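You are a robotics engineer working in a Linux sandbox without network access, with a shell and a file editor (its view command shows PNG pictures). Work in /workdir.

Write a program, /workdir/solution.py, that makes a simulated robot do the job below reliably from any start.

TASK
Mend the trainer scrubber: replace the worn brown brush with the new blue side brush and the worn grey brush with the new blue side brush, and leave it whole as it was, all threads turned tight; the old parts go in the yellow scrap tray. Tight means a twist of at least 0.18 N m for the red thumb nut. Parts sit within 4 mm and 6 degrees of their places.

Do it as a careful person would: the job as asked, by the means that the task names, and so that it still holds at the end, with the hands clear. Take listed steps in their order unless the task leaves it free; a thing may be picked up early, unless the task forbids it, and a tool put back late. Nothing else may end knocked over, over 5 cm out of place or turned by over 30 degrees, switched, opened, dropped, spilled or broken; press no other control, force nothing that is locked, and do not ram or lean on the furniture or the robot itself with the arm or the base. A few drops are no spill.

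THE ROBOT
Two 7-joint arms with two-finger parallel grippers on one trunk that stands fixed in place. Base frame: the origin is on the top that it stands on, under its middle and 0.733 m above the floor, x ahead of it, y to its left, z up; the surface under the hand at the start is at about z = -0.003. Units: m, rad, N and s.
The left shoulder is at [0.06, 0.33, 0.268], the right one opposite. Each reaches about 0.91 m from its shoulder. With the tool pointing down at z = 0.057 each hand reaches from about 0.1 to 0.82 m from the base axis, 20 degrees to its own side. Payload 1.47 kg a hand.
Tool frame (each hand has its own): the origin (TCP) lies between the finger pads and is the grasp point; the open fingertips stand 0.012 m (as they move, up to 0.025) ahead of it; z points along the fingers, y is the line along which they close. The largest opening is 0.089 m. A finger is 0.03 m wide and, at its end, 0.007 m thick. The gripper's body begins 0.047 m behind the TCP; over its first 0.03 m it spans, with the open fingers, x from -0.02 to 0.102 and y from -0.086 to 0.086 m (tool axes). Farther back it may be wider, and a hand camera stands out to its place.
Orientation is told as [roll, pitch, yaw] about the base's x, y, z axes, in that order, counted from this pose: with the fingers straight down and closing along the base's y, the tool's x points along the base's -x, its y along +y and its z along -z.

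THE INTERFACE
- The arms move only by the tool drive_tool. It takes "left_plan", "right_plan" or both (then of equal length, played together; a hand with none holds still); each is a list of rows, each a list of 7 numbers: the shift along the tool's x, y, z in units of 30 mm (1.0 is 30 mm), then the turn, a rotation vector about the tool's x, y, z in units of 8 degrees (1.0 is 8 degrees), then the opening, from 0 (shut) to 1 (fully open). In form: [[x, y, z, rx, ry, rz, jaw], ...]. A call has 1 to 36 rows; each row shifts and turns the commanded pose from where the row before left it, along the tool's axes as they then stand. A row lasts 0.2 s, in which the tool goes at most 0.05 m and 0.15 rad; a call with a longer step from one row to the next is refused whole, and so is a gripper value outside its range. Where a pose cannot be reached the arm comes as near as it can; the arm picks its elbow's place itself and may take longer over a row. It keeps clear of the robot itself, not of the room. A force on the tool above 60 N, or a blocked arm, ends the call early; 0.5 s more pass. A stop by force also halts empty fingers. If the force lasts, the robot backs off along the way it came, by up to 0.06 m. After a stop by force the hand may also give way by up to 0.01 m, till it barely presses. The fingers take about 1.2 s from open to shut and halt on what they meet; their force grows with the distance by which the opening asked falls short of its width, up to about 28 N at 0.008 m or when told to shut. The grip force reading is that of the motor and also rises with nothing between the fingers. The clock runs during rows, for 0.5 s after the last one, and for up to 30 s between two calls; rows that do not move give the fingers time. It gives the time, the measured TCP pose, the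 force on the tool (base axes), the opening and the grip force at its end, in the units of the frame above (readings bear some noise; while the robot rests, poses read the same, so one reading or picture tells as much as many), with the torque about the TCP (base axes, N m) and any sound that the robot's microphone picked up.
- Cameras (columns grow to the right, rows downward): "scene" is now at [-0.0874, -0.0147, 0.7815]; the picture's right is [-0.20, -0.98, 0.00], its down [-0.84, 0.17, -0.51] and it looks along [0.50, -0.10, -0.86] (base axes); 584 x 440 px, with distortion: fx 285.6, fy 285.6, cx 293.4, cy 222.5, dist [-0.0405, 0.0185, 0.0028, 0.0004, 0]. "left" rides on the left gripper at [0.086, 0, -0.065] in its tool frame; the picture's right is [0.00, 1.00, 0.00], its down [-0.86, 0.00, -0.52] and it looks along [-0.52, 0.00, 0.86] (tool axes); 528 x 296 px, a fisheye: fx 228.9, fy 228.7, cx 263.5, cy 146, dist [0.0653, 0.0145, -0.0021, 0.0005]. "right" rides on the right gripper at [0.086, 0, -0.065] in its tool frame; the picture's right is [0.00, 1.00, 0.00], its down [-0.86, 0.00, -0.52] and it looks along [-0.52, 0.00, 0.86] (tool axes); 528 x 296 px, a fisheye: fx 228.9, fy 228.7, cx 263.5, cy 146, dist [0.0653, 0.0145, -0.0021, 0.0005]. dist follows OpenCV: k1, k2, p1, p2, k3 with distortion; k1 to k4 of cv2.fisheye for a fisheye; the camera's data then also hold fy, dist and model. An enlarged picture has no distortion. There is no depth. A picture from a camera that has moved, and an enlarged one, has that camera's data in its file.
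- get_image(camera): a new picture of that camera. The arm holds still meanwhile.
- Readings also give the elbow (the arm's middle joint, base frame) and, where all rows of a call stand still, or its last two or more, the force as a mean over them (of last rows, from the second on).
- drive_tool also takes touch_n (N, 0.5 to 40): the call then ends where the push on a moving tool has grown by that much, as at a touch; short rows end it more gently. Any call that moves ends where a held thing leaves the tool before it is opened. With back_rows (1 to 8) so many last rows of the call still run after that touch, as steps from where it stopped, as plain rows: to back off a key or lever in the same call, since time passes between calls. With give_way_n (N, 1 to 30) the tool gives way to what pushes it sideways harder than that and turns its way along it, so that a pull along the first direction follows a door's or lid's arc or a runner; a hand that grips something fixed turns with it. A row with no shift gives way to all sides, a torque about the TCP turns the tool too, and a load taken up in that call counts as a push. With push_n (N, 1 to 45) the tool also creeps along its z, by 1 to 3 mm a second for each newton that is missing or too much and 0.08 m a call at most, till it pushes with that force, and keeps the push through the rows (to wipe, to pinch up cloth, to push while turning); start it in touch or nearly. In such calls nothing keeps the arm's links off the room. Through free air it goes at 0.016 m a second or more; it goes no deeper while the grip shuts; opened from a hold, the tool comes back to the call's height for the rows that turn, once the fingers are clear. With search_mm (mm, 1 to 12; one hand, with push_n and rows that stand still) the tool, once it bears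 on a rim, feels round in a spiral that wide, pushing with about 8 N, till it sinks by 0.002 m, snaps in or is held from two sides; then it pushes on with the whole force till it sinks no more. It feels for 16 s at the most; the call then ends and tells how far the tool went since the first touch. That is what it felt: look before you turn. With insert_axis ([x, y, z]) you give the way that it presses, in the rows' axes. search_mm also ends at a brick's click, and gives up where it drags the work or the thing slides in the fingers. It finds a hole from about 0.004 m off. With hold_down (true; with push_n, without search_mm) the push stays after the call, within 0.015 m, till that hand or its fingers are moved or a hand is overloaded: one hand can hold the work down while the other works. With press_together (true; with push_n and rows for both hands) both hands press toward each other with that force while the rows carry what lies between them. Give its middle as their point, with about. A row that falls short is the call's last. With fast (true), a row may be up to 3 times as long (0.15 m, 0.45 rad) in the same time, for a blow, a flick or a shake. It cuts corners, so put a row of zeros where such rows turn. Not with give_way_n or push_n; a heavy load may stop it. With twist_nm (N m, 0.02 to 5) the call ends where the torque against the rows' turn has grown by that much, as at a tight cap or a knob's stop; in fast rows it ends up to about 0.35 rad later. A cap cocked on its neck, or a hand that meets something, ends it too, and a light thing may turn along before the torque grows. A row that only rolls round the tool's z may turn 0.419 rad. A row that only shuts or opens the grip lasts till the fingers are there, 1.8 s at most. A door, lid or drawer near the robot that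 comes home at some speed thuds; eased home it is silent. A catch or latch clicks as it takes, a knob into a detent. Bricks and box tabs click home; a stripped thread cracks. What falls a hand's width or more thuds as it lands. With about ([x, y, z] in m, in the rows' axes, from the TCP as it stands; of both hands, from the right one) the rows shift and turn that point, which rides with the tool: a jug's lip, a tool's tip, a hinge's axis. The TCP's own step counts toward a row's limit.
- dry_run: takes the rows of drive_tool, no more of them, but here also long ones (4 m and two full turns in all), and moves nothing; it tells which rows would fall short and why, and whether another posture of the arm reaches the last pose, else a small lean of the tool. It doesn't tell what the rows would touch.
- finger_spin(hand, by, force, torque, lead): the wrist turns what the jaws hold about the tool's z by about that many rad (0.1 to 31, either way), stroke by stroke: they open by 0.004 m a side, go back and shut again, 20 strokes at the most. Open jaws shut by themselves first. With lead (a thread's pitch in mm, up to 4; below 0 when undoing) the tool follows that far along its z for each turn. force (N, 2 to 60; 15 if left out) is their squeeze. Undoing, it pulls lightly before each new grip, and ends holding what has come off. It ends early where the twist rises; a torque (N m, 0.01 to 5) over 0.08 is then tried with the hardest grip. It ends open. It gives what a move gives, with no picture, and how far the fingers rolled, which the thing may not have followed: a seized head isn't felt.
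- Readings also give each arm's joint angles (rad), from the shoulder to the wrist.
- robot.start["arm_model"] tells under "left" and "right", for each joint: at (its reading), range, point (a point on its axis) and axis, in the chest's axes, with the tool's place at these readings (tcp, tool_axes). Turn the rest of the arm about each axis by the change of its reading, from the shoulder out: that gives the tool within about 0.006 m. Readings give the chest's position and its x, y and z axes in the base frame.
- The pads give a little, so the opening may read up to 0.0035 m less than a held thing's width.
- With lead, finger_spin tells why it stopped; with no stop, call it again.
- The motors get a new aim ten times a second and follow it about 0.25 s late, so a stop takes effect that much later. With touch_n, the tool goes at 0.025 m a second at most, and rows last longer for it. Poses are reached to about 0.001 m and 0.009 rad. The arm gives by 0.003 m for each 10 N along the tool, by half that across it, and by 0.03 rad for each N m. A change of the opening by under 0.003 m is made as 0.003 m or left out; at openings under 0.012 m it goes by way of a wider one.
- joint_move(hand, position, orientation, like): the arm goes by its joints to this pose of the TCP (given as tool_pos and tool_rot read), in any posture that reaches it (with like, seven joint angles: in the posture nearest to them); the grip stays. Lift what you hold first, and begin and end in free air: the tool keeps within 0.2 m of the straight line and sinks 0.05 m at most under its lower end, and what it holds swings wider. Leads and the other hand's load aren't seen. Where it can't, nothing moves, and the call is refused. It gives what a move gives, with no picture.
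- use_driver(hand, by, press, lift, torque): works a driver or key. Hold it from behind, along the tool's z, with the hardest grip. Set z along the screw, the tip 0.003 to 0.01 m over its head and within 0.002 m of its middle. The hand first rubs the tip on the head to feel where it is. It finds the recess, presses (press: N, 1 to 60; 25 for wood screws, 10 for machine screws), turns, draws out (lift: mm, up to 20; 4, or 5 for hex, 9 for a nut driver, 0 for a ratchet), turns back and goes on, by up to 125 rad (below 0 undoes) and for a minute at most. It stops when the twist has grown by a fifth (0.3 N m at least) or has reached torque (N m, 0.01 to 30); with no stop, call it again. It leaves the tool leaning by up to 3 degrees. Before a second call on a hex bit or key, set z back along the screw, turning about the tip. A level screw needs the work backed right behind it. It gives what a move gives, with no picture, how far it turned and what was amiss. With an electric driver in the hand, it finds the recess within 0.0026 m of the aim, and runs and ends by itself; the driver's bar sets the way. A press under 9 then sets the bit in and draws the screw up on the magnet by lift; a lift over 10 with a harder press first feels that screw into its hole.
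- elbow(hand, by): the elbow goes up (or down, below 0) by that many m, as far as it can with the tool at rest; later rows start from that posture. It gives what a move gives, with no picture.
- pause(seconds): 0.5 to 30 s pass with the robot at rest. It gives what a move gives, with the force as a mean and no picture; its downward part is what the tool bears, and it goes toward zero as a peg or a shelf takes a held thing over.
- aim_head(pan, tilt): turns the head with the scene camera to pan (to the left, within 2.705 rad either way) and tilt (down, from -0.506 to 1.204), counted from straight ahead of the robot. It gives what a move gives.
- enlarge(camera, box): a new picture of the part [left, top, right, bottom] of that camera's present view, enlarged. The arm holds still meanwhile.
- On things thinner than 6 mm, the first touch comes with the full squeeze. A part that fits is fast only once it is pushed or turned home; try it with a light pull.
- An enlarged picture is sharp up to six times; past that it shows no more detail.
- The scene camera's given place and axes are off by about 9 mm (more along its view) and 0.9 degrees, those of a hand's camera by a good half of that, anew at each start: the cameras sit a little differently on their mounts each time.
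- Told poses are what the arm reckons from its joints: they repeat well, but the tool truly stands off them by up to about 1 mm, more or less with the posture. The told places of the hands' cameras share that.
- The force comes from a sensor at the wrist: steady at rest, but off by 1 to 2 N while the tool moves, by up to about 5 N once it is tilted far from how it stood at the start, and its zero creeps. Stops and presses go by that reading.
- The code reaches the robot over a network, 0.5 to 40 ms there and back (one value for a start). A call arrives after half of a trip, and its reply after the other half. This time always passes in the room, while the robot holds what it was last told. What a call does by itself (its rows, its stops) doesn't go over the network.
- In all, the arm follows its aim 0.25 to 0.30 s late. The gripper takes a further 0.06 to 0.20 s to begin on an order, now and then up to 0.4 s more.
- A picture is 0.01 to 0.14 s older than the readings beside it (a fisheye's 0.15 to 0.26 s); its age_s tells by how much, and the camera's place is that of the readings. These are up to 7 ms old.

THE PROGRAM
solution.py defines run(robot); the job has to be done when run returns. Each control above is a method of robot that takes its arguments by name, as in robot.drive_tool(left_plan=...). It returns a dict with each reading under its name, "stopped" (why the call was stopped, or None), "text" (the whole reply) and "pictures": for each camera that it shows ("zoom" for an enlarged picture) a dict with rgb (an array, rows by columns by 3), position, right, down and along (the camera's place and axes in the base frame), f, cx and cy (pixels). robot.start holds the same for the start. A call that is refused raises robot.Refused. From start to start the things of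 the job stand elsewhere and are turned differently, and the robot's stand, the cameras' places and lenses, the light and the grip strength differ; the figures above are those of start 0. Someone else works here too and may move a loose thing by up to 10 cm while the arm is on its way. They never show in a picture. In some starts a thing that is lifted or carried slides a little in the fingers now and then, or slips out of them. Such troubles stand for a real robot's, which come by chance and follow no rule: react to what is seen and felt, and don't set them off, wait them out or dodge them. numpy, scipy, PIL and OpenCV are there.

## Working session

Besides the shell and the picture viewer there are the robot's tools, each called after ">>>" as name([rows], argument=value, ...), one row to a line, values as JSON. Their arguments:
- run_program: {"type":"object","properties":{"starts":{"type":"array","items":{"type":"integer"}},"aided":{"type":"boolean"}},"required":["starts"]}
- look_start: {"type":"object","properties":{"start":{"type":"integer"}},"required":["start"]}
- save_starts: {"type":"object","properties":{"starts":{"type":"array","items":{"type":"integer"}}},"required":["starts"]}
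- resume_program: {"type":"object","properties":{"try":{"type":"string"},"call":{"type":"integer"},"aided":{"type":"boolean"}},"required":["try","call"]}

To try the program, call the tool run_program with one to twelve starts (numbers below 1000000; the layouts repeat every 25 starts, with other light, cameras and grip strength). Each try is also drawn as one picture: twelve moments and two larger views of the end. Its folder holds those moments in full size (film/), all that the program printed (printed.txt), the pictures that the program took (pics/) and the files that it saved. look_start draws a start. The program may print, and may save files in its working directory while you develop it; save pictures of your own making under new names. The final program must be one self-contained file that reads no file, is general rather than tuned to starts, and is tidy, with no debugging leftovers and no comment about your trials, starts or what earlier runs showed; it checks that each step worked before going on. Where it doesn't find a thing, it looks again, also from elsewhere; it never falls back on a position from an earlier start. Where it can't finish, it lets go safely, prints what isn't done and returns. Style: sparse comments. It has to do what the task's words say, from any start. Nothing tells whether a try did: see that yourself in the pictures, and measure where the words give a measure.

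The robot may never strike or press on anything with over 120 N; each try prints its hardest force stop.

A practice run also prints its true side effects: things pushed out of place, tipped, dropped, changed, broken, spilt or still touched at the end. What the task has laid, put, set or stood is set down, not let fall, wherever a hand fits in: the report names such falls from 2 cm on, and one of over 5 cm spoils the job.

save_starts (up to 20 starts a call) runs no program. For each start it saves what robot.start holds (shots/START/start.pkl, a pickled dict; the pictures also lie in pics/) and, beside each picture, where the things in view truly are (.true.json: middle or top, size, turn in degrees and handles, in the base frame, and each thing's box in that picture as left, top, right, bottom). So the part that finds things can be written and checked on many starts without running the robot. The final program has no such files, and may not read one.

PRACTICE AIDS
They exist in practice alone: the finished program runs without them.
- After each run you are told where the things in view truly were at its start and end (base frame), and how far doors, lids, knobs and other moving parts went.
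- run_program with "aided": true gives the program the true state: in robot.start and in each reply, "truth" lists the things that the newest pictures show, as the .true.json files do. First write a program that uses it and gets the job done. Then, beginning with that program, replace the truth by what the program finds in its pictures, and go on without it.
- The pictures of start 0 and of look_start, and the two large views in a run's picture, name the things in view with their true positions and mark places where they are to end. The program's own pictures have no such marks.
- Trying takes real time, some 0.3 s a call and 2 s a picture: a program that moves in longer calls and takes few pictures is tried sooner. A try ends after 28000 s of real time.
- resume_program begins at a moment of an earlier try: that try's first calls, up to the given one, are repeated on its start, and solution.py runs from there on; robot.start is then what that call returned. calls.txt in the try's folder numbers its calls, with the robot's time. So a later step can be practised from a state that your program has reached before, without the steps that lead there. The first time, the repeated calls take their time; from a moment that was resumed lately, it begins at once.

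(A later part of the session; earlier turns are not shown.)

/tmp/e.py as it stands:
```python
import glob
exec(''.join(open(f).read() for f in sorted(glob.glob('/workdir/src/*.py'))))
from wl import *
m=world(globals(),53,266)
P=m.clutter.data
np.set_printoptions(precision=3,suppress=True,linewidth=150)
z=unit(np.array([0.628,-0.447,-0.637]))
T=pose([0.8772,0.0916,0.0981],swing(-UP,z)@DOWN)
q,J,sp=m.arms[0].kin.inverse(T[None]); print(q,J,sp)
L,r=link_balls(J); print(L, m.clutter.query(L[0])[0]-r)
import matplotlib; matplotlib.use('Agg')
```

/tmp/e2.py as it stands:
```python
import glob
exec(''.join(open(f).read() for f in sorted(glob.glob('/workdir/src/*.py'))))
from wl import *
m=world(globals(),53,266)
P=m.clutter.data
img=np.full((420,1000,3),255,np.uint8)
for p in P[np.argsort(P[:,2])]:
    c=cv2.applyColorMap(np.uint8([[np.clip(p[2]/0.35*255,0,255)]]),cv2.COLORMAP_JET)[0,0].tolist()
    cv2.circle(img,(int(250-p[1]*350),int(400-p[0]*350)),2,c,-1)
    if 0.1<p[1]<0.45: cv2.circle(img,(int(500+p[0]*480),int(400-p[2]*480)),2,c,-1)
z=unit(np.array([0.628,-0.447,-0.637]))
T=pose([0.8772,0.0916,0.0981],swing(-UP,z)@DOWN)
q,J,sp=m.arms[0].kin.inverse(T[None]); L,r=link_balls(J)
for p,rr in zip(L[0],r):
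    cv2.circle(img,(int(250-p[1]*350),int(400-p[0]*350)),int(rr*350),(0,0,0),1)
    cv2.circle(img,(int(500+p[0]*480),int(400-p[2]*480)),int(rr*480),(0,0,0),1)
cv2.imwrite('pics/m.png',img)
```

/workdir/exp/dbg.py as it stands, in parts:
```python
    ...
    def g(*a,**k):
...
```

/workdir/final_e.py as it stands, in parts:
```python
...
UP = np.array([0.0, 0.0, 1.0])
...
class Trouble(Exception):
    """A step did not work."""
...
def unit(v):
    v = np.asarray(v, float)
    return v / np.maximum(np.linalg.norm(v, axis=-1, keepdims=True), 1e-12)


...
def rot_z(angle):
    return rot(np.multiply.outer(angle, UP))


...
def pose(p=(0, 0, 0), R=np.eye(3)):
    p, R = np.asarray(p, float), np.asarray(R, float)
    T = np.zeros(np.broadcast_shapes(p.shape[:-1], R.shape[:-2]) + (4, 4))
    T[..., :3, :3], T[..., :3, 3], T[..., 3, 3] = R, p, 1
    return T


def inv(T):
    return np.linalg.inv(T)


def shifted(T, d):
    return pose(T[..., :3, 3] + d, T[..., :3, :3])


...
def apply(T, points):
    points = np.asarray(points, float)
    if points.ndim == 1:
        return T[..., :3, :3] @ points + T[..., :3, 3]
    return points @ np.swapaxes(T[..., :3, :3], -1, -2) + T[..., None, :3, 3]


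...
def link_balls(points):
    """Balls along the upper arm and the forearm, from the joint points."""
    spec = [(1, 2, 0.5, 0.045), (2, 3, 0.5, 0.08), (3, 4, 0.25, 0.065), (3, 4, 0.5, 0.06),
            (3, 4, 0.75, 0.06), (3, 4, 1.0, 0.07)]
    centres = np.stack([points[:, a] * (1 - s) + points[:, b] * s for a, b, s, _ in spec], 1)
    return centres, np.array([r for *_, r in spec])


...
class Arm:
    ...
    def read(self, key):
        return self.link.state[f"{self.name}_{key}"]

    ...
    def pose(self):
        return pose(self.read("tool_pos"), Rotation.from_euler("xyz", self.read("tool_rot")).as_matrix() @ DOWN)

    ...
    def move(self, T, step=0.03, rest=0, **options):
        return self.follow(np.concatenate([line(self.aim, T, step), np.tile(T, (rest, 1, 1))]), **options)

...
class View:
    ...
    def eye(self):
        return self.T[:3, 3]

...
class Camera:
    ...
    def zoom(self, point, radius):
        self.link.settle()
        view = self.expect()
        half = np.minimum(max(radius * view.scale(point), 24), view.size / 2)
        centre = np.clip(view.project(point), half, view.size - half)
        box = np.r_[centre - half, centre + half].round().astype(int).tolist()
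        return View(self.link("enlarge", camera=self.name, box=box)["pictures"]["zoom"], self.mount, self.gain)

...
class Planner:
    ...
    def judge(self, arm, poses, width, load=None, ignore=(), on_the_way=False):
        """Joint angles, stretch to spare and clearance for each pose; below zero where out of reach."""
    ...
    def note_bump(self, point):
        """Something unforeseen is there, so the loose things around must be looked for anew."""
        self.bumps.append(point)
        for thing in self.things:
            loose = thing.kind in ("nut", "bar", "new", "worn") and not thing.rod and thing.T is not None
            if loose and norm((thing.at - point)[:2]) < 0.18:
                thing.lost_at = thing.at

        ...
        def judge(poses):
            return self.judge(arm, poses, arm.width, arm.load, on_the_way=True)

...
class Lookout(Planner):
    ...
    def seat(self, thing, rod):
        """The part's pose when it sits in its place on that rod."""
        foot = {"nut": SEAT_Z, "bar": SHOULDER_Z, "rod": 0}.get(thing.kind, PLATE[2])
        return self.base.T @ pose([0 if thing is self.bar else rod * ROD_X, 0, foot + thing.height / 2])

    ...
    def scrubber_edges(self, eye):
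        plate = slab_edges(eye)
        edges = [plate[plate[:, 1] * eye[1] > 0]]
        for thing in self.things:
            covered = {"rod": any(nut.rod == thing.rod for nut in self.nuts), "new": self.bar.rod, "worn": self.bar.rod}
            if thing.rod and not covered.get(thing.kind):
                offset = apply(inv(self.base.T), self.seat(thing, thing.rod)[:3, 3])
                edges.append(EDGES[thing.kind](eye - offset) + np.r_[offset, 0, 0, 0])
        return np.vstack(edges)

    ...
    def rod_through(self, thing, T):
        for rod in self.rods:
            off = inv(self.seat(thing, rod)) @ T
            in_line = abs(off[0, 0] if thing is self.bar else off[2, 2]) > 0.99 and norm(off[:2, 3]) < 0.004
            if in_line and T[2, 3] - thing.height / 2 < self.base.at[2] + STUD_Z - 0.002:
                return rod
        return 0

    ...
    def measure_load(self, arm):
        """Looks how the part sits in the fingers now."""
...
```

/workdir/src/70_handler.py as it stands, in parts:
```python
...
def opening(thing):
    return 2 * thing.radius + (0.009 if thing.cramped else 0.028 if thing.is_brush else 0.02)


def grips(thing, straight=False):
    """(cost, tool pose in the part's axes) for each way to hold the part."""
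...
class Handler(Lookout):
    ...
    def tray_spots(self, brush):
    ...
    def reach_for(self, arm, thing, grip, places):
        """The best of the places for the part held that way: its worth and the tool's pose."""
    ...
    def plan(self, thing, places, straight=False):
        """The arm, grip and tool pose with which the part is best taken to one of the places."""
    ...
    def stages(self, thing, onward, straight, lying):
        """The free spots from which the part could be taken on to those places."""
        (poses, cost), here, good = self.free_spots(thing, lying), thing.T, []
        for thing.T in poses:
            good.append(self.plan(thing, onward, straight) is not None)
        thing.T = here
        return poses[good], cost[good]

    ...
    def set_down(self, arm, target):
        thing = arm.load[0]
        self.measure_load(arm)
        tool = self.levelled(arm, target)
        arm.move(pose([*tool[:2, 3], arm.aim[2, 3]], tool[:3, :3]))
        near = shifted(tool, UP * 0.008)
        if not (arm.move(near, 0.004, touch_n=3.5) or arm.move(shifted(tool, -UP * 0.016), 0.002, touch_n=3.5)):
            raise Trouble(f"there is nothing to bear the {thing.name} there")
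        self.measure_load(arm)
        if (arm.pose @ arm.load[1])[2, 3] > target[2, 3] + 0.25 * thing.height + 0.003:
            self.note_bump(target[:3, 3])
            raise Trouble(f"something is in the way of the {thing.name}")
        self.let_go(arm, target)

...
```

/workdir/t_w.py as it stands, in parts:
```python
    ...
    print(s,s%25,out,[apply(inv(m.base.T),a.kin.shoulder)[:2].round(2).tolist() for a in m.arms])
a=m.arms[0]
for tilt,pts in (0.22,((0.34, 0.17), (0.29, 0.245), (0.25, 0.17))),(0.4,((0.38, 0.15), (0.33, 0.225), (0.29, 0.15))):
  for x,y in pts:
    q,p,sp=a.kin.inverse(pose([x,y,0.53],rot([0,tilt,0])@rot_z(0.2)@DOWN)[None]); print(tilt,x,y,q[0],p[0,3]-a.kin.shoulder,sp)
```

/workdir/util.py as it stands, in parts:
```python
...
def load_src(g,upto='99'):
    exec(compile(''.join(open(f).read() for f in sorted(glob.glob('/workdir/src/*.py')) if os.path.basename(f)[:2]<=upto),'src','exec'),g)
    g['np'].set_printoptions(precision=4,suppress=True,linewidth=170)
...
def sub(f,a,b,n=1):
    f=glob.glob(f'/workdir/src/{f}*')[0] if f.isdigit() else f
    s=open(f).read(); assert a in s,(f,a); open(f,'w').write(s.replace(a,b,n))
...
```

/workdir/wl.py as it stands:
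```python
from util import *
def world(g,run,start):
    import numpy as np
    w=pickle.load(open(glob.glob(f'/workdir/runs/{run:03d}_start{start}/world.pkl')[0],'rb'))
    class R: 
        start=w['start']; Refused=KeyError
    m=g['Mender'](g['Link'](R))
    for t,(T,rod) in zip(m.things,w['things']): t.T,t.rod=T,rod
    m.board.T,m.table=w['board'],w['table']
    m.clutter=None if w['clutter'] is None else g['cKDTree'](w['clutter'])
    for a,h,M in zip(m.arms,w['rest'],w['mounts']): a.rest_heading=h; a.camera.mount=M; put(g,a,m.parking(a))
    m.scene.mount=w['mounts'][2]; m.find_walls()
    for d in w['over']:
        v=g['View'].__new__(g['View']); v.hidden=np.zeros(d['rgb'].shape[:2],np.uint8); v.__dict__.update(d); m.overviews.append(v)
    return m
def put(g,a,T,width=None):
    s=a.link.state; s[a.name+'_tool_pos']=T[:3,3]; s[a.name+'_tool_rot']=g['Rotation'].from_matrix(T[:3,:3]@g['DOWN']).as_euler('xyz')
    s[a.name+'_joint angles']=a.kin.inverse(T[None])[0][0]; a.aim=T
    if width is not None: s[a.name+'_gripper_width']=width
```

View /workdir/pics/m.png

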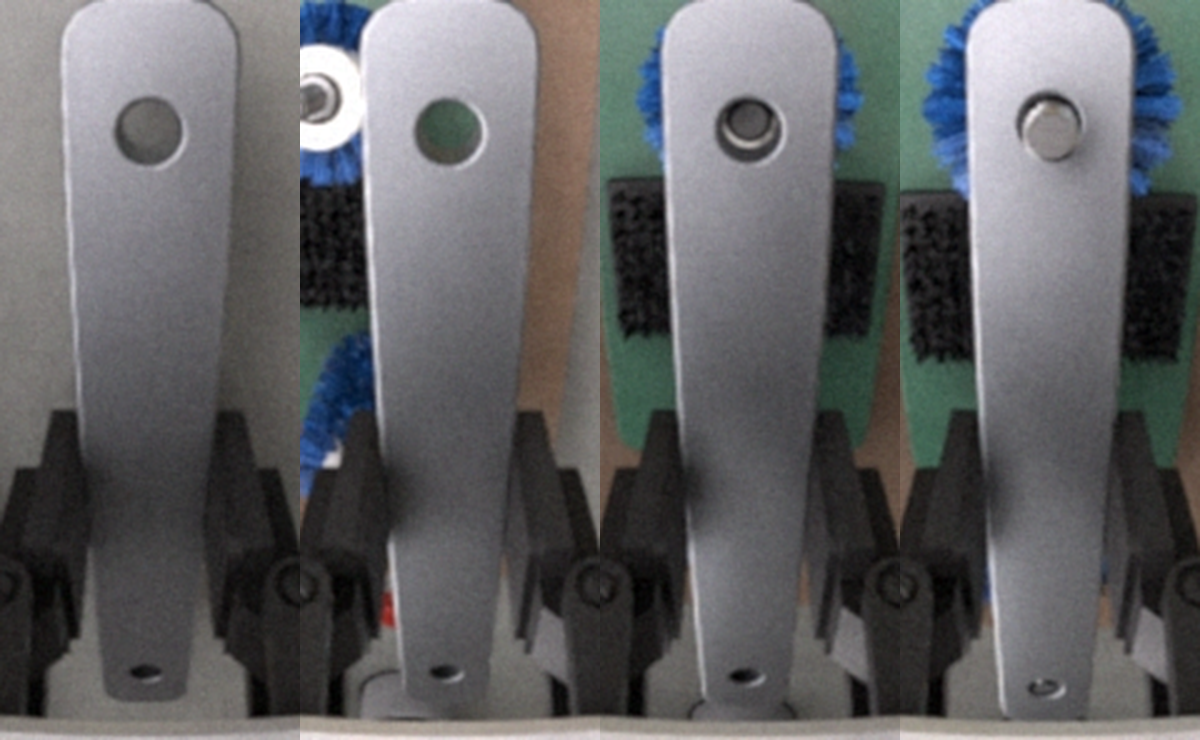

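```bash
cd /workdir; sed -i '/matplotlib/d' /tmp/e.py; PYTHONPATH=.:$PYTHONPATH python /tmp/e.py 2>&1 | tail -20; PYTHONPATH=.:$PYTHONPATH python /tmp/e2.py
```

```text
[[0.275 1.192 0.    0.887 0.906 0.337 2.658]] [[[0.06  0.33  0.268]
  [0.06  0.33  0.268]
  [0.322 0.256 0.376]
  [0.341 0.251 0.328]
  [0.665 0.159 0.229]
  [0.665 0.159 0.229]
  [0.783 0.159 0.193]]] [0.019]
[[[0.191 0.293 0.322]
  [0.331 0.253 0.352]
  [0.422 0.228 0.303]
  [0.503 0.205 0.278]
  [0.584 0.182 0.253]
  [0.665 0.159 0.229]]] [0.115 0.058 0.058 0.06  0.063 0.059]
```

View /workdir/pics/m.png

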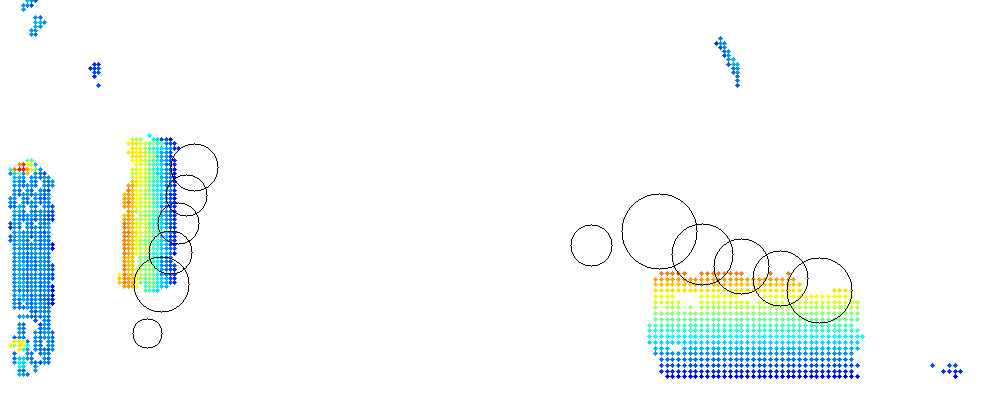

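```bash
cd /workdir; cat > solution.py <<'E'
def run(robot):
    s = robot.start
    print(s["left_joint angles"], s["left_elbow"], s["left_tool_pos"], s["left_tool_rot"])
    robot.aim_head(pan=0.35, tilt=0.7)
    robot.enlarge(camera="scene", box=[170, 130, 410, 310])
    robot.get_image(camera="right")
E
```

```text
(no output)
```

>>> resume_program(try="053_start266", call=404)

```text
start 266: the program ran to its end; ended at 615 s after 3 calls; force stops 0; side effects: worn brush2 is still touched; scrubber leaflet is still touched; picture: runs/054_start266/film.png
truly, at the start (base frame, m): trainer scrubber base middle [0.487, 0.014, 0.086], turned 1.0 degrees; silver tie bar middle [0.487, 0.014, 0.14], turned 1.0 degrees; blue side brush middle [0.278, -0.128, 0.05], turned -127.0 degrees; blue side brush middle [0.319, 0.034, 0.062], turned -173.0 degrees; red thumb nut middle [0.415, 0.013, 0.159], turned -49.0 degrees; red thumb nut middle [0.559, 0.016, 0.157], turned 153.0 degrees; worn brown brush middle [0.415, 0.013, 0.08], turned 1.0 degrees; worn grey brush middle [0.559, 0.016, 0.08], turned 1.0 degrees; scrap tray top [0.877, 0.03, 0.004], turned -20.0 degrees; scrubber leaflet middle [0.534, 0.305, 0.133], turned 0.0 degrees
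truly, at the end (base frame, m): trainer scrubber base middle [0.487, 0.014, 0.086], turned 1.0 degrees; silver tie bar middle [0.471, -0.147, 0.007], turned 1.0 degrees; blue side brush middle [0.415, 0.013, 0.08], turned 133.0 degrees; blue side brush middle [0.319, 0.034, 0.062], turned -173.0 degrees; red thumb nut middle [0.168, 0.009, 0.008], turned 147.0 degrees; red thumb nut middle [0.394, -0.247, 0.008], turned 71.0 degrees; worn brown brush middle [0.839, -0.015, 0.054], turned 10.0 degrees; worn grey brush middle [0.878, 0.091, 0.064], turned 84.0 degrees; scrap tray top [0.877, 0.03, 0.004], turned -20.0 degrees; yellow scrap tray middle [0.877, 0.03, 0.02], turned -20.0 degrees; scrubber leaflet middle [0.534, 0.305, 0.133], turned 0.0 degrees; scrubber work board middle [0.477, 0.024, 0.006], turned 1.0 degrees
[0.131, 1.199, 0.288, 0.941, 0.454, 0.234, -0.897] [0.3469, 0.2769, 0.3279] [0.8772, 0.0915, 0.0979] [-0.012, 0.882, 2.515]
```

```bash
cd /workdir; ls runs/054_start266/pics; python - <<'E'
import cv2,glob,numpy as np
fs=sorted(glob.glob('runs/054_start266/pics/*zoom.png'))+sorted(glob.glob('runs/054_start266/pics/*right.png'))[-1:]
ims=[cv2.imread(f) for f in fs]
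ims=[cv2.resize(i,None,fx=480/i.shape[0],fy=480/i.shape[0]) for i in ims]
cv2.imwrite('pics/m.png',np.hstack(ims))
E
```

```text
453_zoom.json
453_zoom.png
454_right.json
454_right.png
```

View /workdir/pics/m.png

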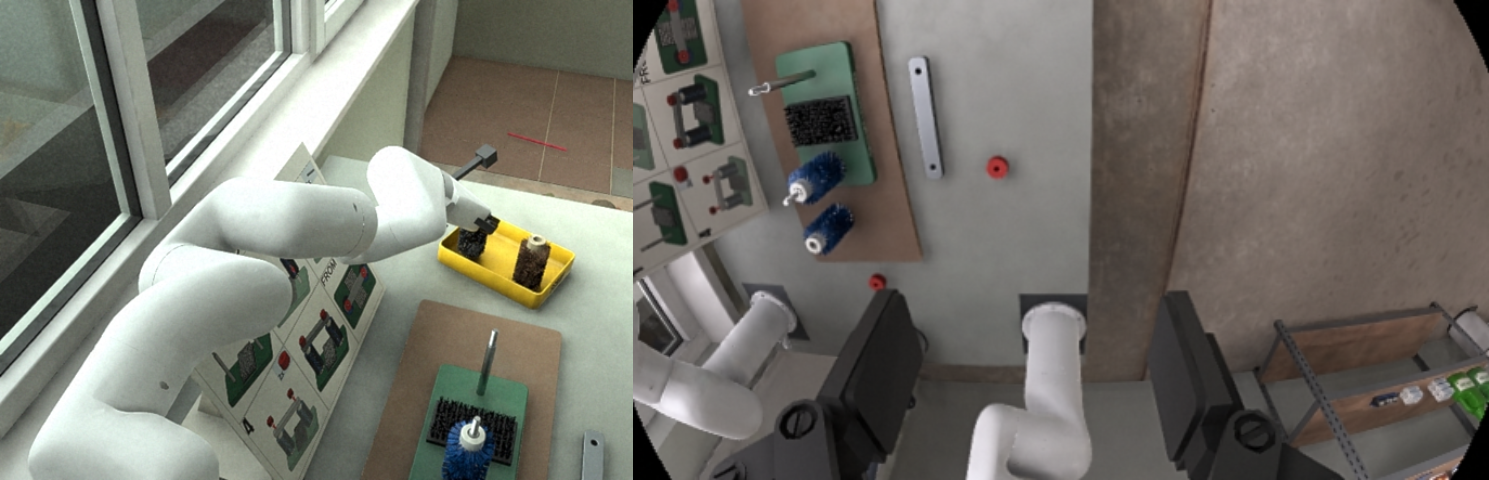

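```bash
cd /workdir; sed -n 88,200p src/20*.py; cat src/80*.py; cat util.py mkres.py | head -60
```

```text
class Link:
    """The robot's controls, with the newest readings kept."""

    def __init__(self, robot):
        self.robot, self.state, self.at_rest = robot, dict(robot.start), True

    def __call__(self, control, **arguments):
        try:
            reply = getattr(self.robot, control)(**arguments)
        except self.robot.Refused as refusal:
            raise Trouble(f"{control} was refused: {refusal}")
        if "clock" in reply:
            self.state.update(reply)
        self.at_rest = control in ("pause", "get_image", "enlarge")
        return reply

    def settle(self):
        if not self.at_rest:
            self("pause", seconds=0.6)


class Arm:
    def __init__(self, link, name):
        self.link, self.name = link, name
        state = link.state
        chest = pose(state["chest position"], np.array(state["chest axes"]).T)
        self.kin = Kinematics(state["arm_model"][name], chest)
        self.side = np.sign(self.kin.shoulder[1])
        self.aim, self.jaw = self.pose, min(self.width, SPAN)
        self.load, self.rest_heading, self.rest_rise = None, 0.0, 0.0
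        self.camera = Camera(link, name, self)

    def read(self, key):
        return self.link.state[f"{self.name}_{key}"]

    @property
    def pose(self):
        return pose(self.read("tool_pos"), Rotation.from_euler("xyz", self.read("tool_rot")).as_matrix() @ DOWN)

    @property
    def width(self):
        return self.read("gripper_width")

    @property
    def joints(self):
        return np.array(self.read("joint angles"))

    def distance(self, points):
        return arm_distance(points, self.pose, self.kin.forward(self.joints[None])[1], self.width)

    def rows(self, poses):
        steps = inv(np.concatenate([self.aim[None], poses[:-1]])) @ poses
        rows = np.c_[steps[:, :3, 3] / 0.03, np.degrees(rotvec(steps[:, :3, :3])) / 8]
        return [row + [float(self.jaw / SPAN)] for row in rows.round(6).tolist()]

    def follow(self, poses, **options):
        """Drives through the poses; gives the reason if the arm was stopped."""
        poses = np.asarray(poses)
        for i in range(0, len(poses), 36):
            part = poses[i:i + 36]
            stopped = self.link("drive_tool", **{f"{self.name}_plan": self.rows(part)}, **options)["stopped"]
            yielded = stopped or "push_n" in options or "give_way_n" in options
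            self.aim = self.pose if yielded else part[-1].copy()
            if stopped and "left the tool" in stopped:
                raise Trouble(f"a part slipped out of the {self.name} hand")
            if stopped:
                return stopped
            off = inv(self.pose) @ self.aim
            if norm(off[:3, 3]) > 0.015 or norm(rotvec(off[:3, :3])) > 0.2:
                self.aim = self.pose
                raise Trouble(f"the {self.name} arm fell short of its goal")
        return None

    def move(self, T, step=0.03, rest=0, **options):
        return self.follow(np.concatenate([line(self.aim, T, step), np.tile(T, (rest, 1, 1))]), **options)

    def shift(self, d, step=0.03, **options):
        return self.move(shifted(self.aim, d), step, **options)

    def roll(self, angle, advance=0.0, turn=0.4, **options):
        s = np.linspace(0, 1, int(np.ceil(abs(angle) / turn)) + 1)[1:]
        if len(s):
            return self.follow(self.aim @ pose(np.outer(s, UP) * advance, rot_z(s * angle)), **options)

    def home_in(self, T, within=0.0005, tries=3):
        """Takes out what the arm is off by, in free air."""
        for _ in range(tries):
            off = inv(self.pose) @ T
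            if norm(off[:3, 3]) < within and norm(rotvec(off[:3, :3])) < 14 * within:
                break
            self.aim = self.pose
            self.move(T)

    @property
    def wrist(self):
        """How far the downward hand is rolled from the middle of its range."""
        return wrap(np.arctan2(self.aim[1, 0], self.aim[0, 0]) - self.heading(self.aim[:3, 3]))

    def heading(self, point):
        return np.arctan2(*(point - self.kin.shoulder)[1::-1])

    def above(self, point, wrist=0.0):
        """The pose with the fingers straight down and the wrist rolled that far."""
        return pose(point, rot_z(self.heading(point) + np.pi + wrist) @ DOWN)

    def set_jaw(self, width):
        self.jaw = float(np.clip(width, 0, SPAN))
        return self.follow([self.aim])


# ---------------------------------------------------------------- the job

STROKE_END = 2.15
TIGHT = 0.3
LEAD = PITCH / (2 * np.pi)


class Mender(Handler):
    def reach_round(self, nut, wrist):
        """Centres a hand on the nut, as seen from two sides, and lowers it; gives the arm and the nut's gap."""
        def ease(arm):
            poses = arm.above(nut.at + UP * 0.075, np.linspace(-2.2, 2.2, 5))
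            stretch = norm((nut.at - arm.kin.shoulder)[:2])
            return self.merit(arm, poses, 0.05).min() - abs(stretch - 0.45) - 0.1 * self.is_parked(arm)

        arm = max(self.arms, key=ease)
        arm.jaw, half_turn = opening(nut), np.sign(wrist) * np.pi
        self.travel(arm, arm.above(nut.at + UP * 0.07, wrist - half_turn))
        first = self.sight_nut(arm.camera, nut.at)[1]
        arm.roll(-half_turn)
        second = self.sight_nut(arm.camera, nut.at)[1]
        seat = self.seat(nut, nut.rod)[:3, 3]
        centre = (first + second) / 2
        if norm(first - second) > 0.004 or norm((centre - seat)[:2]) > 0.008:
            raise Trouble("the scrubber has moved")
        gap = np.clip(centre[2] - seat[2], 0, THREAD)
        R = swing(arm.pose[:3, 2], -UP) @ arm.pose[:3, :3]
        grasp = pose([*centre[:2], seat[2] + gap - NUT_H / 2 + 0.0025 + tip_ahead(2 * NUT_R)], R)
        arm.home_in(shifted(grasp, UP * 0.02), 0.0003)
        if arm.shift(-UP * 0.02, 0.004, touch_n=4):
            raise Trouble(f"the hand met something on its way down to the {nut.name}")
        arm.home_in(grasp, 0.0004, 2)
        self.inspector = None
        return arm, gap

    def regrip(self, arm, nut, wrist):
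        if abs(arm.wrist - wrist) > 0.3:
            arm.set_jaw(2 * NUT_R + 0.009)
            arm.roll(arm.wrist - wrist)
        arm.set_jaw(0)
        self.check_grip(arm, nut)

    def unscrew(self, nut):
        if not nut.rod:
            return
        arm, gap = self.reach_round(nut, -STROKE_END)
        nut.to_turn = gap / LEAD
        for stroke in range(13):
            self.regrip(arm, nut, -STROKE_END)
            begun = arm.wrist
            if stroke == 0:
                arm.roll(-0.35, turn=0.06, twist_nm=1.5)
            angle = STROKE_END - arm.wrist
            if arm.roll(-angle, -angle * LEAD, twist_nm=0.4):
                raise Trouble(f"the {nut.name} binds")
            nut.to_turn = min(nut.to_turn + STROKE_END - begun, THREAD / LEAD)
            if nut.to_turn > THREAD / LEAD - 2 and not arm.shift(UP * 0.007, 0.001, touch_n=3.5):
                arm.load, nut.T = (nut, inv(grips(nut)[0][1])), self.seat(nut, nut.rod)
                self.lift(arm)
                return self.set_aside(arm)
        raise Trouble(f"the {nut.name} does not come off")

    def take_off_bar(self):
        if self.bar.rod:
            self.set_aside(self.fetch(self.bar, self.free_spots))

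    def scrap(self, brush):
        if not self.in_tray(brush):
            self.put_in_tray(self.fetch(brush, self.tray_spots))
        if not self.in_tray(brush):
            raise Trouble(f"the {brush.name} is not in the tray")

    def put_on(self, thing, rod):
        def seated():
            return thing.rod and abs(thing.at[2] - self.seat(thing, rod)[2, 3]) < 0.004

        if thing.rod:
            self.search(thing)
        if not seated():
            arm = self.fetch(thing, lambda _: (self.seat(thing, rod)[None], 0), for_rod=True)
            self.let_go(arm, self.slide_on(arm, rod, self.seat(thing, rod)))
        if not seated():
            raise Trouble(f"the {thing.name} does not sit in its place")

    def screw_on(self, nut, rod):
        if not nut.rod:
            arm = self.fetch(nut, lambda _: (self.seat(nut, rod)[None], 0), for_rod=True)
            T = self.slide_on(arm, rod, shifted(self.seat(nut, rod), UP * THREAD))
            axis, angles = (arm.pose @ arm.load[1])[:3, 3], np.linspace(0, np.clip(arm.wrist + 2.6, 0.2, 1.5), 12)[1:]
            arm.follow(pose(axis - np.outer(angles * LEAD + 0.0005, UP), rot_z(-angles)) @ pose(-axis) @ arm.aim)
            nut.to_turn = THREAD / LEAD - angles[-1]
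            self.let_go(arm, T)
            if not nut.rod:
                raise Trouble(f"the {nut.name} did not stay on its stud")
        arm, gap = self.reach_round(nut, STROKE_END)
        lowest = arm.aim[2, 3] - gap
        nut.to_turn = min(nut.to_turn, gap / LEAD + 4)
        while nut.to_turn > 2.5:
            self.regrip(arm, nut, STROKE_END)
            angle = min(arm.wrist + STROKE_END, nut.to_turn - 2.4)
            nut.to_turn -= angle
            if arm.roll(angle, min(angle * LEAD, arm.aim[2, 3] - lowest), twist_nm=0.12):
                break
        self.tighten(arm, nut)

    def tighten(self, arm, nut):
        """Spins the nut on until it has twice withstood the twist, and looks that it is down on the bar."""
        withstood = 0
        for _ in range(8):
            reply = self.link("finger_spin", hand=arm.name, by=8, lead=PITCH * 1000, force=20, torque=TIGHT)
            arm.aim, arm.jaw = arm.pose, arm.width
            if "torque asked for" in (reply["stopped"] or ""):
                withstood += 1 + (not withstood and self.bears_twist(arm, nut))
            if withstood == 2:
                break
        arm.shift(UP * HOVER["nut"], 0.015)
        if withstood < 2 or self.sight_nut(arm.camera, nut.at)[1][2] > self.seat(nut, nut.rod)[2, 3] + 0.0025:
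            raise Trouble(f"the {nut.name} is not tight on the bar")

    def bears_twist(self, arm, nut):
        """Tries the nut with slow, short turns."""
        self.link.settle()
        slack, twists = arm.read("ft_torque")[2], [0]
        self.regrip(arm, nut, arm.wrist)
        while len(twists) < 9 and min(twists[-2:]) < TIGHT:
            arm.roll(0.016, turn=0.008)
            twists.append(arm.read("ft_torque")[2] - slack)
        arm.set_jaw(opening(nut))
        return min(twists[-2:]) >= TIGHT

    def survey(self):
        for step in self.look_round, self.measure_scrubber, self.find_loose_things:
            for tries_left in 2, 1, 0:
                try:
                    step()
                    break
                except Exception:
                    if not tries_left:
                        raise
                    self.recover()
                    self.shunned.clear()
                    if step == self.measure_scrubber:
                        self.find_scrubber(self.head_sweep())

    def persist(self, step, *arguments):
        """Does the step; after a mishap, frees the hands, finds things again and has another go."""
        self.shunned.clear()
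        for tries_left in range(5, -1, -1):
            try:
                if tries_left < 5:
                    self.recover()
                    self.inspect(min(self.arms, key=lambda arm: norm(arm.pose[:3, 3] - self.base.at)))
                    for thing in self.things:
                        if thing.lost_at is not None:
                            self.search(thing)
                return step(*arguments)
            except Exception:
                if not tries_left:
                    raise

    def mend(self):
        steps = [(f"undo the {nut.name}", self.unscrew, nut) for nut in self.nuts]
        steps.append(("take off the tie bar", self.take_off_bar))
        for rod, worn, new in zip(self.rods, self.worn, self.new):
            steps += [(f"put the {worn.name} in the tray", self.scrap, worn),
                      (f"fit the {new.name}", self.put_on, new, rod)]
        steps.append(("put the tie bar back", self.put_on, self.bar, 1))
        steps += [(f"screw the {nut.name} on tight", self.screw_on, nut, rod) for rod, nut in zip(self.rods, self.nuts)]
        try:
            self.survey()
            while steps:
                self.persist(*steps[0][1:])
                steps.pop(0)
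            print("The scrubber is mended.")
        except Exception as trouble:
            print(f"Stopped: {trouble}. Not done: {'; '.join(step[0] for step in steps)}.")
                self.recover()
        for arm in sorted(self.arms, key=self.is_parked):
            with contextlib.suppress(Trouble):
                if arm.load:
                    self.unload_here(arm)
                self.park(arm)


def run(robot):
    Mender(Link(robot)).mend()
import json,glob,pickle,time,os,sys
def load_src(g,upto='99'):
    exec(compile(''.join(open(f).read() for f in sorted(glob.glob('/workdir/src/*.py')) if os.path.basename(f)[:2]<=upto),'src','exec'),g)
    g['np'].set_printoptions(precision=4,suppress=True,linewidth=170)
def pic(f):
    import cv2,numpy as np
    d=json.load(open(f[:-4]+'.json')); d['rgb']=cv2.imread(f)[...,::-1].copy()
    return d
def truth(s):
    th={}
    for c in ['scene','left','right']:
        for t in json.load(open(f'/workdir/shots/{s%25}/pics/000_{c}.true.json'))['things']:
            th[(t['name'],tuple(t.get('centre',t.get('top'))))]=t
    return list(th.values())
def draw(g,view,shape,T,im=None,col=(0,255,0)):
    import cv2,numpy as np
    im=view.rgb[...,::-1].copy() if im is None else im
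    e=shape(g['apply'](g['inv'](T),view.eye)) if callable(shape) else shape
    for p in view.project(g['apply'](T,e[:,:3])): cv2.circle(im,tuple(np.round(np.clip(p,-1e4,1e4)*16).astype(int)),24,col,-1,cv2.LINE_AA,4)
    return im
def grid(ims,cols,out='pics/m.png',sc=1):
    import cv2,numpy as np
    ims=[cv2.resize(i,None,fx=sc,fy=sc,interpolation=cv2.INTER_AREA) for i in ims]
    H=max(i.shape[0] for i in ims);W=max(i.shape[1] for i in ims)
    M=np.zeros((-(-len(ims)//cols)*H,cols*W,3),np.uint8)
    for k,i in enumerate(ims): M[(k//cols)*H:(k//cols)*H+i.shape[0],(k%cols)*W:(k%cols)*W+i.shape[1]]=i
    cv2.imwrite(out,M)
def sub(f,a,b,n=1):
    f=glob.glob(f'/workdir/src/{f}*')[0] if f.isdigit() else f
    s=open(f).read(); assert a in s,(f,a); open(f,'w').write(s.replace(a,b,n))
def between(f,a,b,new):
    f=glob.glob(f'/workdir/src/{f}*')[0] if f.isdigit() else f
    s=open(f).read(); i=s.index(a); j=s.index(b,i+1) if b else len(s); open(f,'w').write(s[:i]+new+s[j:])
import sys,pickle,base64,glob
run,start,code=sys.argv[1:4]
w=pickle.load(open(f'runs/{int(run):03d}_start{start}/world.pkl','rb')); del w['over']; w['start'].pop('truth',0)
import numpy as np,zlib
for p in w['start']['pictures'].values():
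    a=np.array(p['rgb']); f=a.reshape(-1,3); f=f[np.ptp(f.astype(int),axis=1)<25]; a[:]=np.median(f,0); p['rgb']=a
s=''.join(open(f).read() for f in sorted(glob.glob('src/*.py'))+['exp/dbg.py'])
s+='''
import base64,zlib
def run(robot):
    w=pickle.loads(zlib.decompress(base64.b64decode(%r)))
    class R: start=w['start']
    m=Mender(Link(R)); m.link.robot=robot; m.link('pause',seconds=0.5)
    for a in m.arms: a.aim=a.pose; a.jaw=a.width
    for t,(T,rod) in zip(m.things,w['things']): t.T,t.rod=T,rod
    m.board.T,m.table=w['board'],w['table']
    m.clutter=None if w['clutter'] is None else cKDTree(w['clutter'])
    for a,h,M in zip(m.arms,w['rest'],w['mounts']): a.rest_heading=h; a.camera.mount=M
    m.scene.mount=w['mounts'][2]; m.find_walls()
%s
'''%(base64.b64encode(zlib.compress(pickle.dumps(w))),'\n'.join('    '+l for l in code.split('\n')))
open('solution.py','w').write(s)
```

```bash
cd /workdir; rm -rf src_bak_054; cp -r src src_bak_054; grep -nE '^[A-Z_, ]+ = ' src/10*.py | head -30; cat > /tmp/reg.py <<'E'
import sys,glob,os,re
from wl import *
srcdir=sys.argv[1]
exec(''.join(open(f).read() for f in sorted(glob.glob(f'/workdir/{srcdir}/*.py'))))
ws={}
for f in sorted(glob.glob('runs/*/world.pkl')):
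    r,s=map(int,re.findall(r'(\d+)_start(\d+)',f)[0])
    if r>=30: ws[s%25]=(r,s)
ws[99]=(53,266); ws[98]=(53,270)
def job(rs):
    try: m=world(globals(),*rs)
    except Exception as e: return f'{rs} load {e!r}'
    out=[]
    def go(t,places,straight=False):
        goals=places(t); p=m.plan(t,goals,straight)
        if p is None: out.append('--'); 
        else:
            w,tool=m.reach_for(p[0],t,p[1],goals); out.append(p[0].name[0]+'%.1f'%w)
        t.T=goals[0][0] if p is None else tool@inv(p[1]); t.rod=m.rod_through(t,t.T)
    try:
        for n in m.nuts: go(n,m.free_spots)
        go(m.bar,m.free_spots)
        for rod,w,n in zip(m.rods,m.worn,m.new):
            go(w,m.tray_spots); go(n,lambda _:(m.seat(n,rod)[None],0),True)
        go(m.bar,lambda _:(m.seat(m.bar,1)[None],0),True)
        for rod,n in zip(m.rods,m.nuts): go(n,lambda _:(m.seat(n,rod)[None],0),True)
    except Exception as e: out.append(repr(e))
    return f'{rs} '+' '.join(out)
import multiprocessing as mp
with mp.Pool(4) as p:
    for l in p.imap(job,sorted(set(ws.values()))): print(l,flush=True)
E
nproc; cat > /tmp/e.py <<'E'
from util import *
sub('20','''    """Balls along the upper arm and the forearm, from the joint points."""
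''','''    """Balls along the upper arm and the forearm, and on the elbow's housing, which stands out to the left."""
''')
sub('20','''    centres = np.stack([points[:, a] * (1 - s) + points[:, b] * s for a, b, s, _ in spec], 1)
    return centres, np.array([r for *_, r in spec])
''','''    centres = [points[:, a] * (1 - s) + points[:, b] * s for a, b, s, _ in spec]
    housing = points[:, 3] + 0.07 * unit(np.cross(UP, points[:, 4] - points[:, 0]))
    return np.stack([*centres, housing], 1), np.array([r for *_, r in spec] + [0.07])
''')
sub('70','''        if not (arm.move(near, 0.004, touch_n=3.5) or arm.move(shifted(tool, -UP * 0.016), 0.002, touch_n=3.5)):
            raise Trouble(f"there is nothing to bear the {thing.name} there")
        self.measure_load(arm)
        if (arm.pose @ arm.load[1])[2, 3] > target[2, 3] + 0.25 * thing.height + 0.003:
            self.note_bump(target[:3, 3])
''','''        stopped = arm.move(near, 0.004, touch_n=3.5) or arm.move(shifted(tool, -UP * 0.016), 0.002, touch_n=3.5)
        if not stopped:
            raise Trouble(f"there is nothing to bear the {thing.name} there")
        self.measure_load(arm)
        if "blocked" in stopped or (arm.pose @ arm.load[1])[2, 3] > target[2, 3] + 0.25 * thing.height + 0.003:
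            self.shunned.append((arm, tool))
            self.note_bump(target[:3, 3])
''')
sub('60','''        edges = [plate[plate[:, 1] * eye[1] > 0]]
        for thing in self.things:
            covered = {"rod": any(nut.rod == thing.rod for nut in self.nuts), "new": self.bar.rod, "worn": self.bar.rod}
''','''        edges, barred = [plate[plate[:, 1] * eye[1] > 0]], self.bar.rod or self.bar.lost_at is not None
        for thing in self.things:
            covered = {"rod": any(nut.rod == thing.rod for nut in self.nuts), "new": barred, "worn": barred}
''')
E
export PYTHONPATH=.:$PYTHONPATH OMP_NUM_THREADS=1; python /tmp/e.py; time python /tmp/reg.py src_bak_054 > /tmp/a.txt; python /tmp/reg.py src > /tmp/b.txt; cat /tmp/b.txt; diff /tmp/a.txt /tmp/b.txt | grep '^<'
```

```text
12:UP = np.array([0.0, 0.0, 1.0])
13:DOWN = np.diag([-1.0, 1.0, -1.0])
14:SPAN = 0.0888
17:NUT_R, NUT_H = 0.016, 0.017
18:PITCH, THREAD = 0.00125, 0.0075
19:BAR = np.array([0.184, 0.026, 0.015])
20:BRUSH_R, WORN_R, BRUSH_H = 0.028, 0.025, 0.101
21:HUB_R, FOOT_R, BORE_R, HOLE_R = 0.014, 0.02, 0.007, 0.005
22:PLATE, MAT = np.array([0.22, 0.13, 0.018]), np.array([0.07, 0.12, 0.09])
23:ROD_X, SHOULDER_Z, STUD_Z = 0.072, 0.121, 0.149
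24:SEAT_Z = SHOULDER_Z + BAR[2]
25:TRAY = np.array([0.14, 0.2, 0.04])
26:BOARD = np.array([0.52, 0.23, 0.012])
83:    T = np.zeros(np.broadcast_shapes(p.shape[:-1], R.shape[:-2]) + (4, 4))
2
(35, 101) r0.9 l0.8 l0.9 r1.0 -- l1.0 r1.0 l1.0 r1.0 l1.0
(35, 109) r0.9 r0.8 l0.9 l1.0 r1.0 l1.0 -- l1.0 r1.0 r1.0
(40, 210) r0.9 r0.8 r0.9 r0.7 l1.0 -- r0.3 r1.0 r1.0 r0.9
(43, 218) r0.9 l0.8 r0.8 r1.0 l1.0 l0.7 l1.0 r1.0 r1.0 l1.0
(49, 257) l0.8 l0.8 r0.9 l1.0 r1.0 r1.0 l1.0 r1.0 l1.0 l1.0
(49, 258) r0.9 r0.7 r0.7 r1.0 l1.0 r1.0 r1.0 r0.9 l1.0 r1.0
(53, 266) l0.8 l0.8 r0.9 r0.7 l1.0 -- r1.0 r1.0 l1.0 l1.0
(53, 270) r0.9 r0.8 r0.9 r1.0 r1.0 r0.7 r1.0 r1.0 r1.0 r1.0
< (43, 218) r0.9 l0.8 r0.8 r1.0 l1.0 l0.8 l1.0 r1.0 r1.0 l1.0
< (53, 266) l0.8 l0.8 r0.9 r0.7 l1.0 l0.6 r1.0 r1.0 l1.0 l1.0
real	0m18.145s
user	0m31.034s
sys	0m1.444s
```

```bash
cd /workdir; cat > /tmp/e.py <<'E'
from wl import *
load_src(globals())
m=world(globals(),53,266)
def go(t,places,straight=False):
    goals=places(t); p=m.plan(t,goals,straight)
    w,tool=m.reach_for(p[0],t,p[1],goals)
    t.T=tool@inv(p[1]); t.rod=m.rod_through(t,t.T)
for n in m.nuts: go(n,m.free_spots)
go(m.bar,m.free_spots)
b=m.worn[0]
P,c=m.tray_spots(b)
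for T,cc in zip(P,c):
    print(apply(inv(m.tray.T),T[:3,3])[:2],T[:2,3],'%.2f'%cc,[[round(float(m.reach_for(a,b,g,(T[None],0))[0]),1) for _,g in grips(b)[3:]] for a in m.arms].__repr__().replace('-inf','.'))
E
python() { PYTHONPATH=.:$PYTHONPATH command python "$@"; }; python /tmp/e.py
```

```text
[ 0.    -0.055] [ 0.8591 -0.022 ] 0.01 [[., ., ., ., ., ., ., .], [., ., 0.5, 0.3, 0.7, 0.6, 0.7, 0.6]]
[0.    0.055] [0.8974 0.0811] 0.00 [[., ., ., ., ., ., ., .], [., ., ., ., ., ., ., .]]
[ 0.    -0.015] [0.873  0.0155] 0.25 [[., ., ., ., ., ., ., .], [., ., ., ., ., ., ., .]]
[0.    0.015] [0.8835 0.0436] 0.25 [[., ., ., ., ., ., ., .], [., ., ., ., ., ., ., .]]
[-0.022 -0.055] [ 0.8384 -0.0144] 0.13 [[., ., 0.5, ., 0.6, 0.6, 0.5, 0.5], [., ., 0.9, 0.7, 0.9, 0.8, 0.9, 0.8]]
[-0.022  0.055] [0.8768 0.0887] 0.12 [[., ., ., ., ., ., ., .], [., ., ., ., ., ., ., .]]
[-0.022 -0.015] [0.8524 0.0231] 0.37 [[., ., ., ., 0.5, 0.4, 0.5, 0.5], [., ., ., ., 0.5, 0.4, 0.5, 0.4]]
[-0.022  0.015] [0.8628 0.0512] 0.36 [[., ., ., ., 0.3, ., 0.4, 0.3], [., ., ., ., ., ., ., .]]
[ 0.022 -0.055] [ 0.8797 -0.0297] 0.12 [[., ., ., ., ., ., ., .], [., ., ., ., 0.4, ., 0.4, 0.3]]
[0.022 0.055] [0.918  0.0734] 0.10 [[., ., ., ., ., ., ., .], [., ., ., ., ., ., ., .]]
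[ 0.022 -0.015] [0.8936 0.0078] 0.35 [[., ., ., ., ., ., ., .], [., ., ., ., ., ., ., .]]
[0.022 0.015] [0.9041 0.0359] 0.35 [[., ., ., ., ., ., ., .], [., ., ., ., ., ., ., .]]
[-0.03 -0.06] [ 0.8292 -0.0163] 0.44 [[., ., 0.8, 0.5, 0.8, 0.8, 0.6, 0.6], [0.4, ., 1.0, 0.7, 1.0, 1.0, 1.0, 1.0]]
[-0.03  0.06] [0.871  0.0962] 0.43 [[., ., ., ., ., ., ., .], [., ., ., ., ., ., ., .]]
[-0.03 -0.04] [0.8362 0.0025] 0.56 [[., ., 0.7, 0.5, 0.7, 0.7, 0.6, 0.6], [., ., 0.8, 0.6, 0.8, 0.7, 0.8, 0.6]]
[-0.03  0.04] [0.8641 0.0775] 0.55 [[., ., ., ., ., ., 0.4, 0.4], [., ., ., ., ., ., ., .]]
[ 0.03 -0.06] [ 0.8854 -0.0372] 0.42 [[., ., ., ., ., ., ., .], [., ., ., ., 0.4, ., 0.3, .]]
[0.03 0.06] [0.9273 0.0753] 0.41 [[., ., ., ., ., ., ., .], [., ., ., ., ., ., ., .]]
[ 0.03 -0.04] [ 0.8924 -0.0184] 0.54 [[., ., ., ., ., ., ., .], [., ., ., ., ., ., ., .]]
[0.03 0.04] [0.9203 0.0565] 0.53 [[., ., ., ., ., ., ., .], [., ., ., ., ., ., ., .]]
```

```bash
cd /workdir; cat > /tmp/e.py <<'E'
from wl import *
load_src(globals())
m=world(globals(),53,266)
def go(t,places,straight=False):
    goals=places(t); p=m.plan(t,goals,straight)
    w,tool=m.reach_for(p[0],t,p[1],goals)
    t.T=tool@inv(p[1]); t.rod=m.rod_through(t,t.T)
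for n in m.nuts: go(n,m.free_spots)
go(m.bar,m.free_spots)
go(m.worn[0],m.tray_spots); print(apply(inv(m.tray.T),m.worn[0].at))
go(m.new[0],lambda _:(m.seat(m.new[0],-1)[None],0),True)
b=m.worn[1]
for b.cramped in False,True:
  P,c=m.tray_spots(b)
  for T,cc in zip(P,c):
    r=[[round(float(m.reach_for(a,b,g,(T[None],0))[0]),1) for _,g in grips(b)[3:]] for a in m.arms]
    if np.max(r)>-9: print(apply(inv(m.tray.T),T[:3,3])[:2],T[:2,3],'%.2f'%cc,r.__repr__().replace('-inf','.'))
  t=time.time(); print(m.plan(b,(P,c)) is not None); g=m.stages(b,(P,c),False,False); print(len(g[0]), m.plan(b,g) is not None,time.time()-t)
E
PYTHONPATH=.:$PYTHONPATH python /tmp/e.py
```

```text
[-0.022  -0.055   0.0345]
False
0 False 13.083556413650513
False
0 False 17.365067958831787
```

```bash
cd /workdir; python - <<'E'
s=open('/tmp/e.py').read()
s=s[:s.index('for b.cramped')]+'''
a=m.arms[0]
T=m.tray.T@pose([-0.03,0.04,0.0345])
for _,g in grips(b)[-2:]:
  poses=T@pose(R=rot_z(np.linspace(0,2*np.pi,24,endpoint=False)))@g
  for nm,way in ('at',poses),('hov',poses@pose(-UP*0.08)),('up',shifted(poses,UP*0.06)):
    q,sp,room=m.judge(a,way,opening(b),ignore=[b]); q2,_,room2=m.judge(a,way,opening(b),ignore=m.worn)
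    k=sp>0.004
    print(nm,np.flatnonzero(k),sp[k].round(3),room[k].round(3),room2[k].round(3),q[k,5].round(2),q[k,6].round(2))
print([tuple(apply(inv(m.tray.T),T[:3,3])[:2].round(3).tolist()) for T in m.tray_spots(b)[0]])
'''
open('/tmp/e2.py','w').write(s)
E
PYTHONPATH=.:$PYTHONPATH python /tmp/e2.py
```

```text
[-0.022  -0.055   0.0345]
at [10 11 12 13 14 15] [0.018 0.024 0.04  0.022 0.022 0.005] [-0.036  0.004 -0.018 -0.009 -0.013 -0.013] [-0.036  0.004 -0.018 -0.009  0.007 -0.003] [ 0.57  0.26 -0.24  0.14  0.44  0.77] [-1.72 -1.75  0.38  1.73  1.74  1.66]
hov [ 9 10 11 12 13 14 15] [0.025 0.064 0.078 0.118 0.074 0.073 0.043] [-0.048 -0.044  0.    -0.01   0.049  0.029  0.012] [-0.048 -0.044  0.    -0.01   0.063  0.032  0.041] [ 0.94  0.61  0.31 -0.42  0.2   0.49  0.8 ] [-1.81 -1.93 -2.08  0.15  2.18  1.98  1.86]
up [10 11 13 14 15] [0.023 0.032 0.032 0.029 0.009] [0.009 0.032 0.024 0.033 0.022] [0.009 0.032 0.024 0.033 0.022] [0.58 0.26 0.14 0.45 0.79] [-1.62 -1.59  1.53  1.62  1.59]
at [ 0  1  2  3 22 23] [0.04  0.022 0.022 0.005 0.018 0.024] [-0.018 -0.009 -0.013 -0.013 -0.036  0.004] [-0.018 -0.009  0.007 -0.003 -0.036  0.004] [-0.24  0.14  0.44  0.77  0.57  0.26] [-2.76 -1.41 -1.4  -1.49  1.42  1.39]
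hov [ 0  1  2  3 21 22 23] [0.118 0.074 0.073 0.043 0.025 0.064 0.078] [-0.01   0.049  0.029  0.012 -0.048 -0.044 -0.003] [-0.01   0.063  0.032  0.041 -0.048 -0.044 -0.003] [-0.42  0.2   0.49  0.8   0.94  0.61  0.31] [-2.99 -0.96 -1.17 -1.28  1.33  1.21  1.07]
up [ 1  2  3 22 23] [0.032 0.029 0.009 0.023 0.032] [0.024 0.033 0.022 0.009 0.032] [0.024 0.033 0.022 0.009 0.032] [0.14 0.45 0.79 0.58 0.26] [-1.62 -1.52 -1.55  1.52  1.56]
[(0.0, 0.055), (0.0, 0.015), (-0.022, 0.055), (-0.022, 0.015), (0.022, 0.055), (0.022, 0.015), (-0.03, 0.06), (-0.03, 0.04), (0.03, 0.06), (0.03, 0.04)]
```

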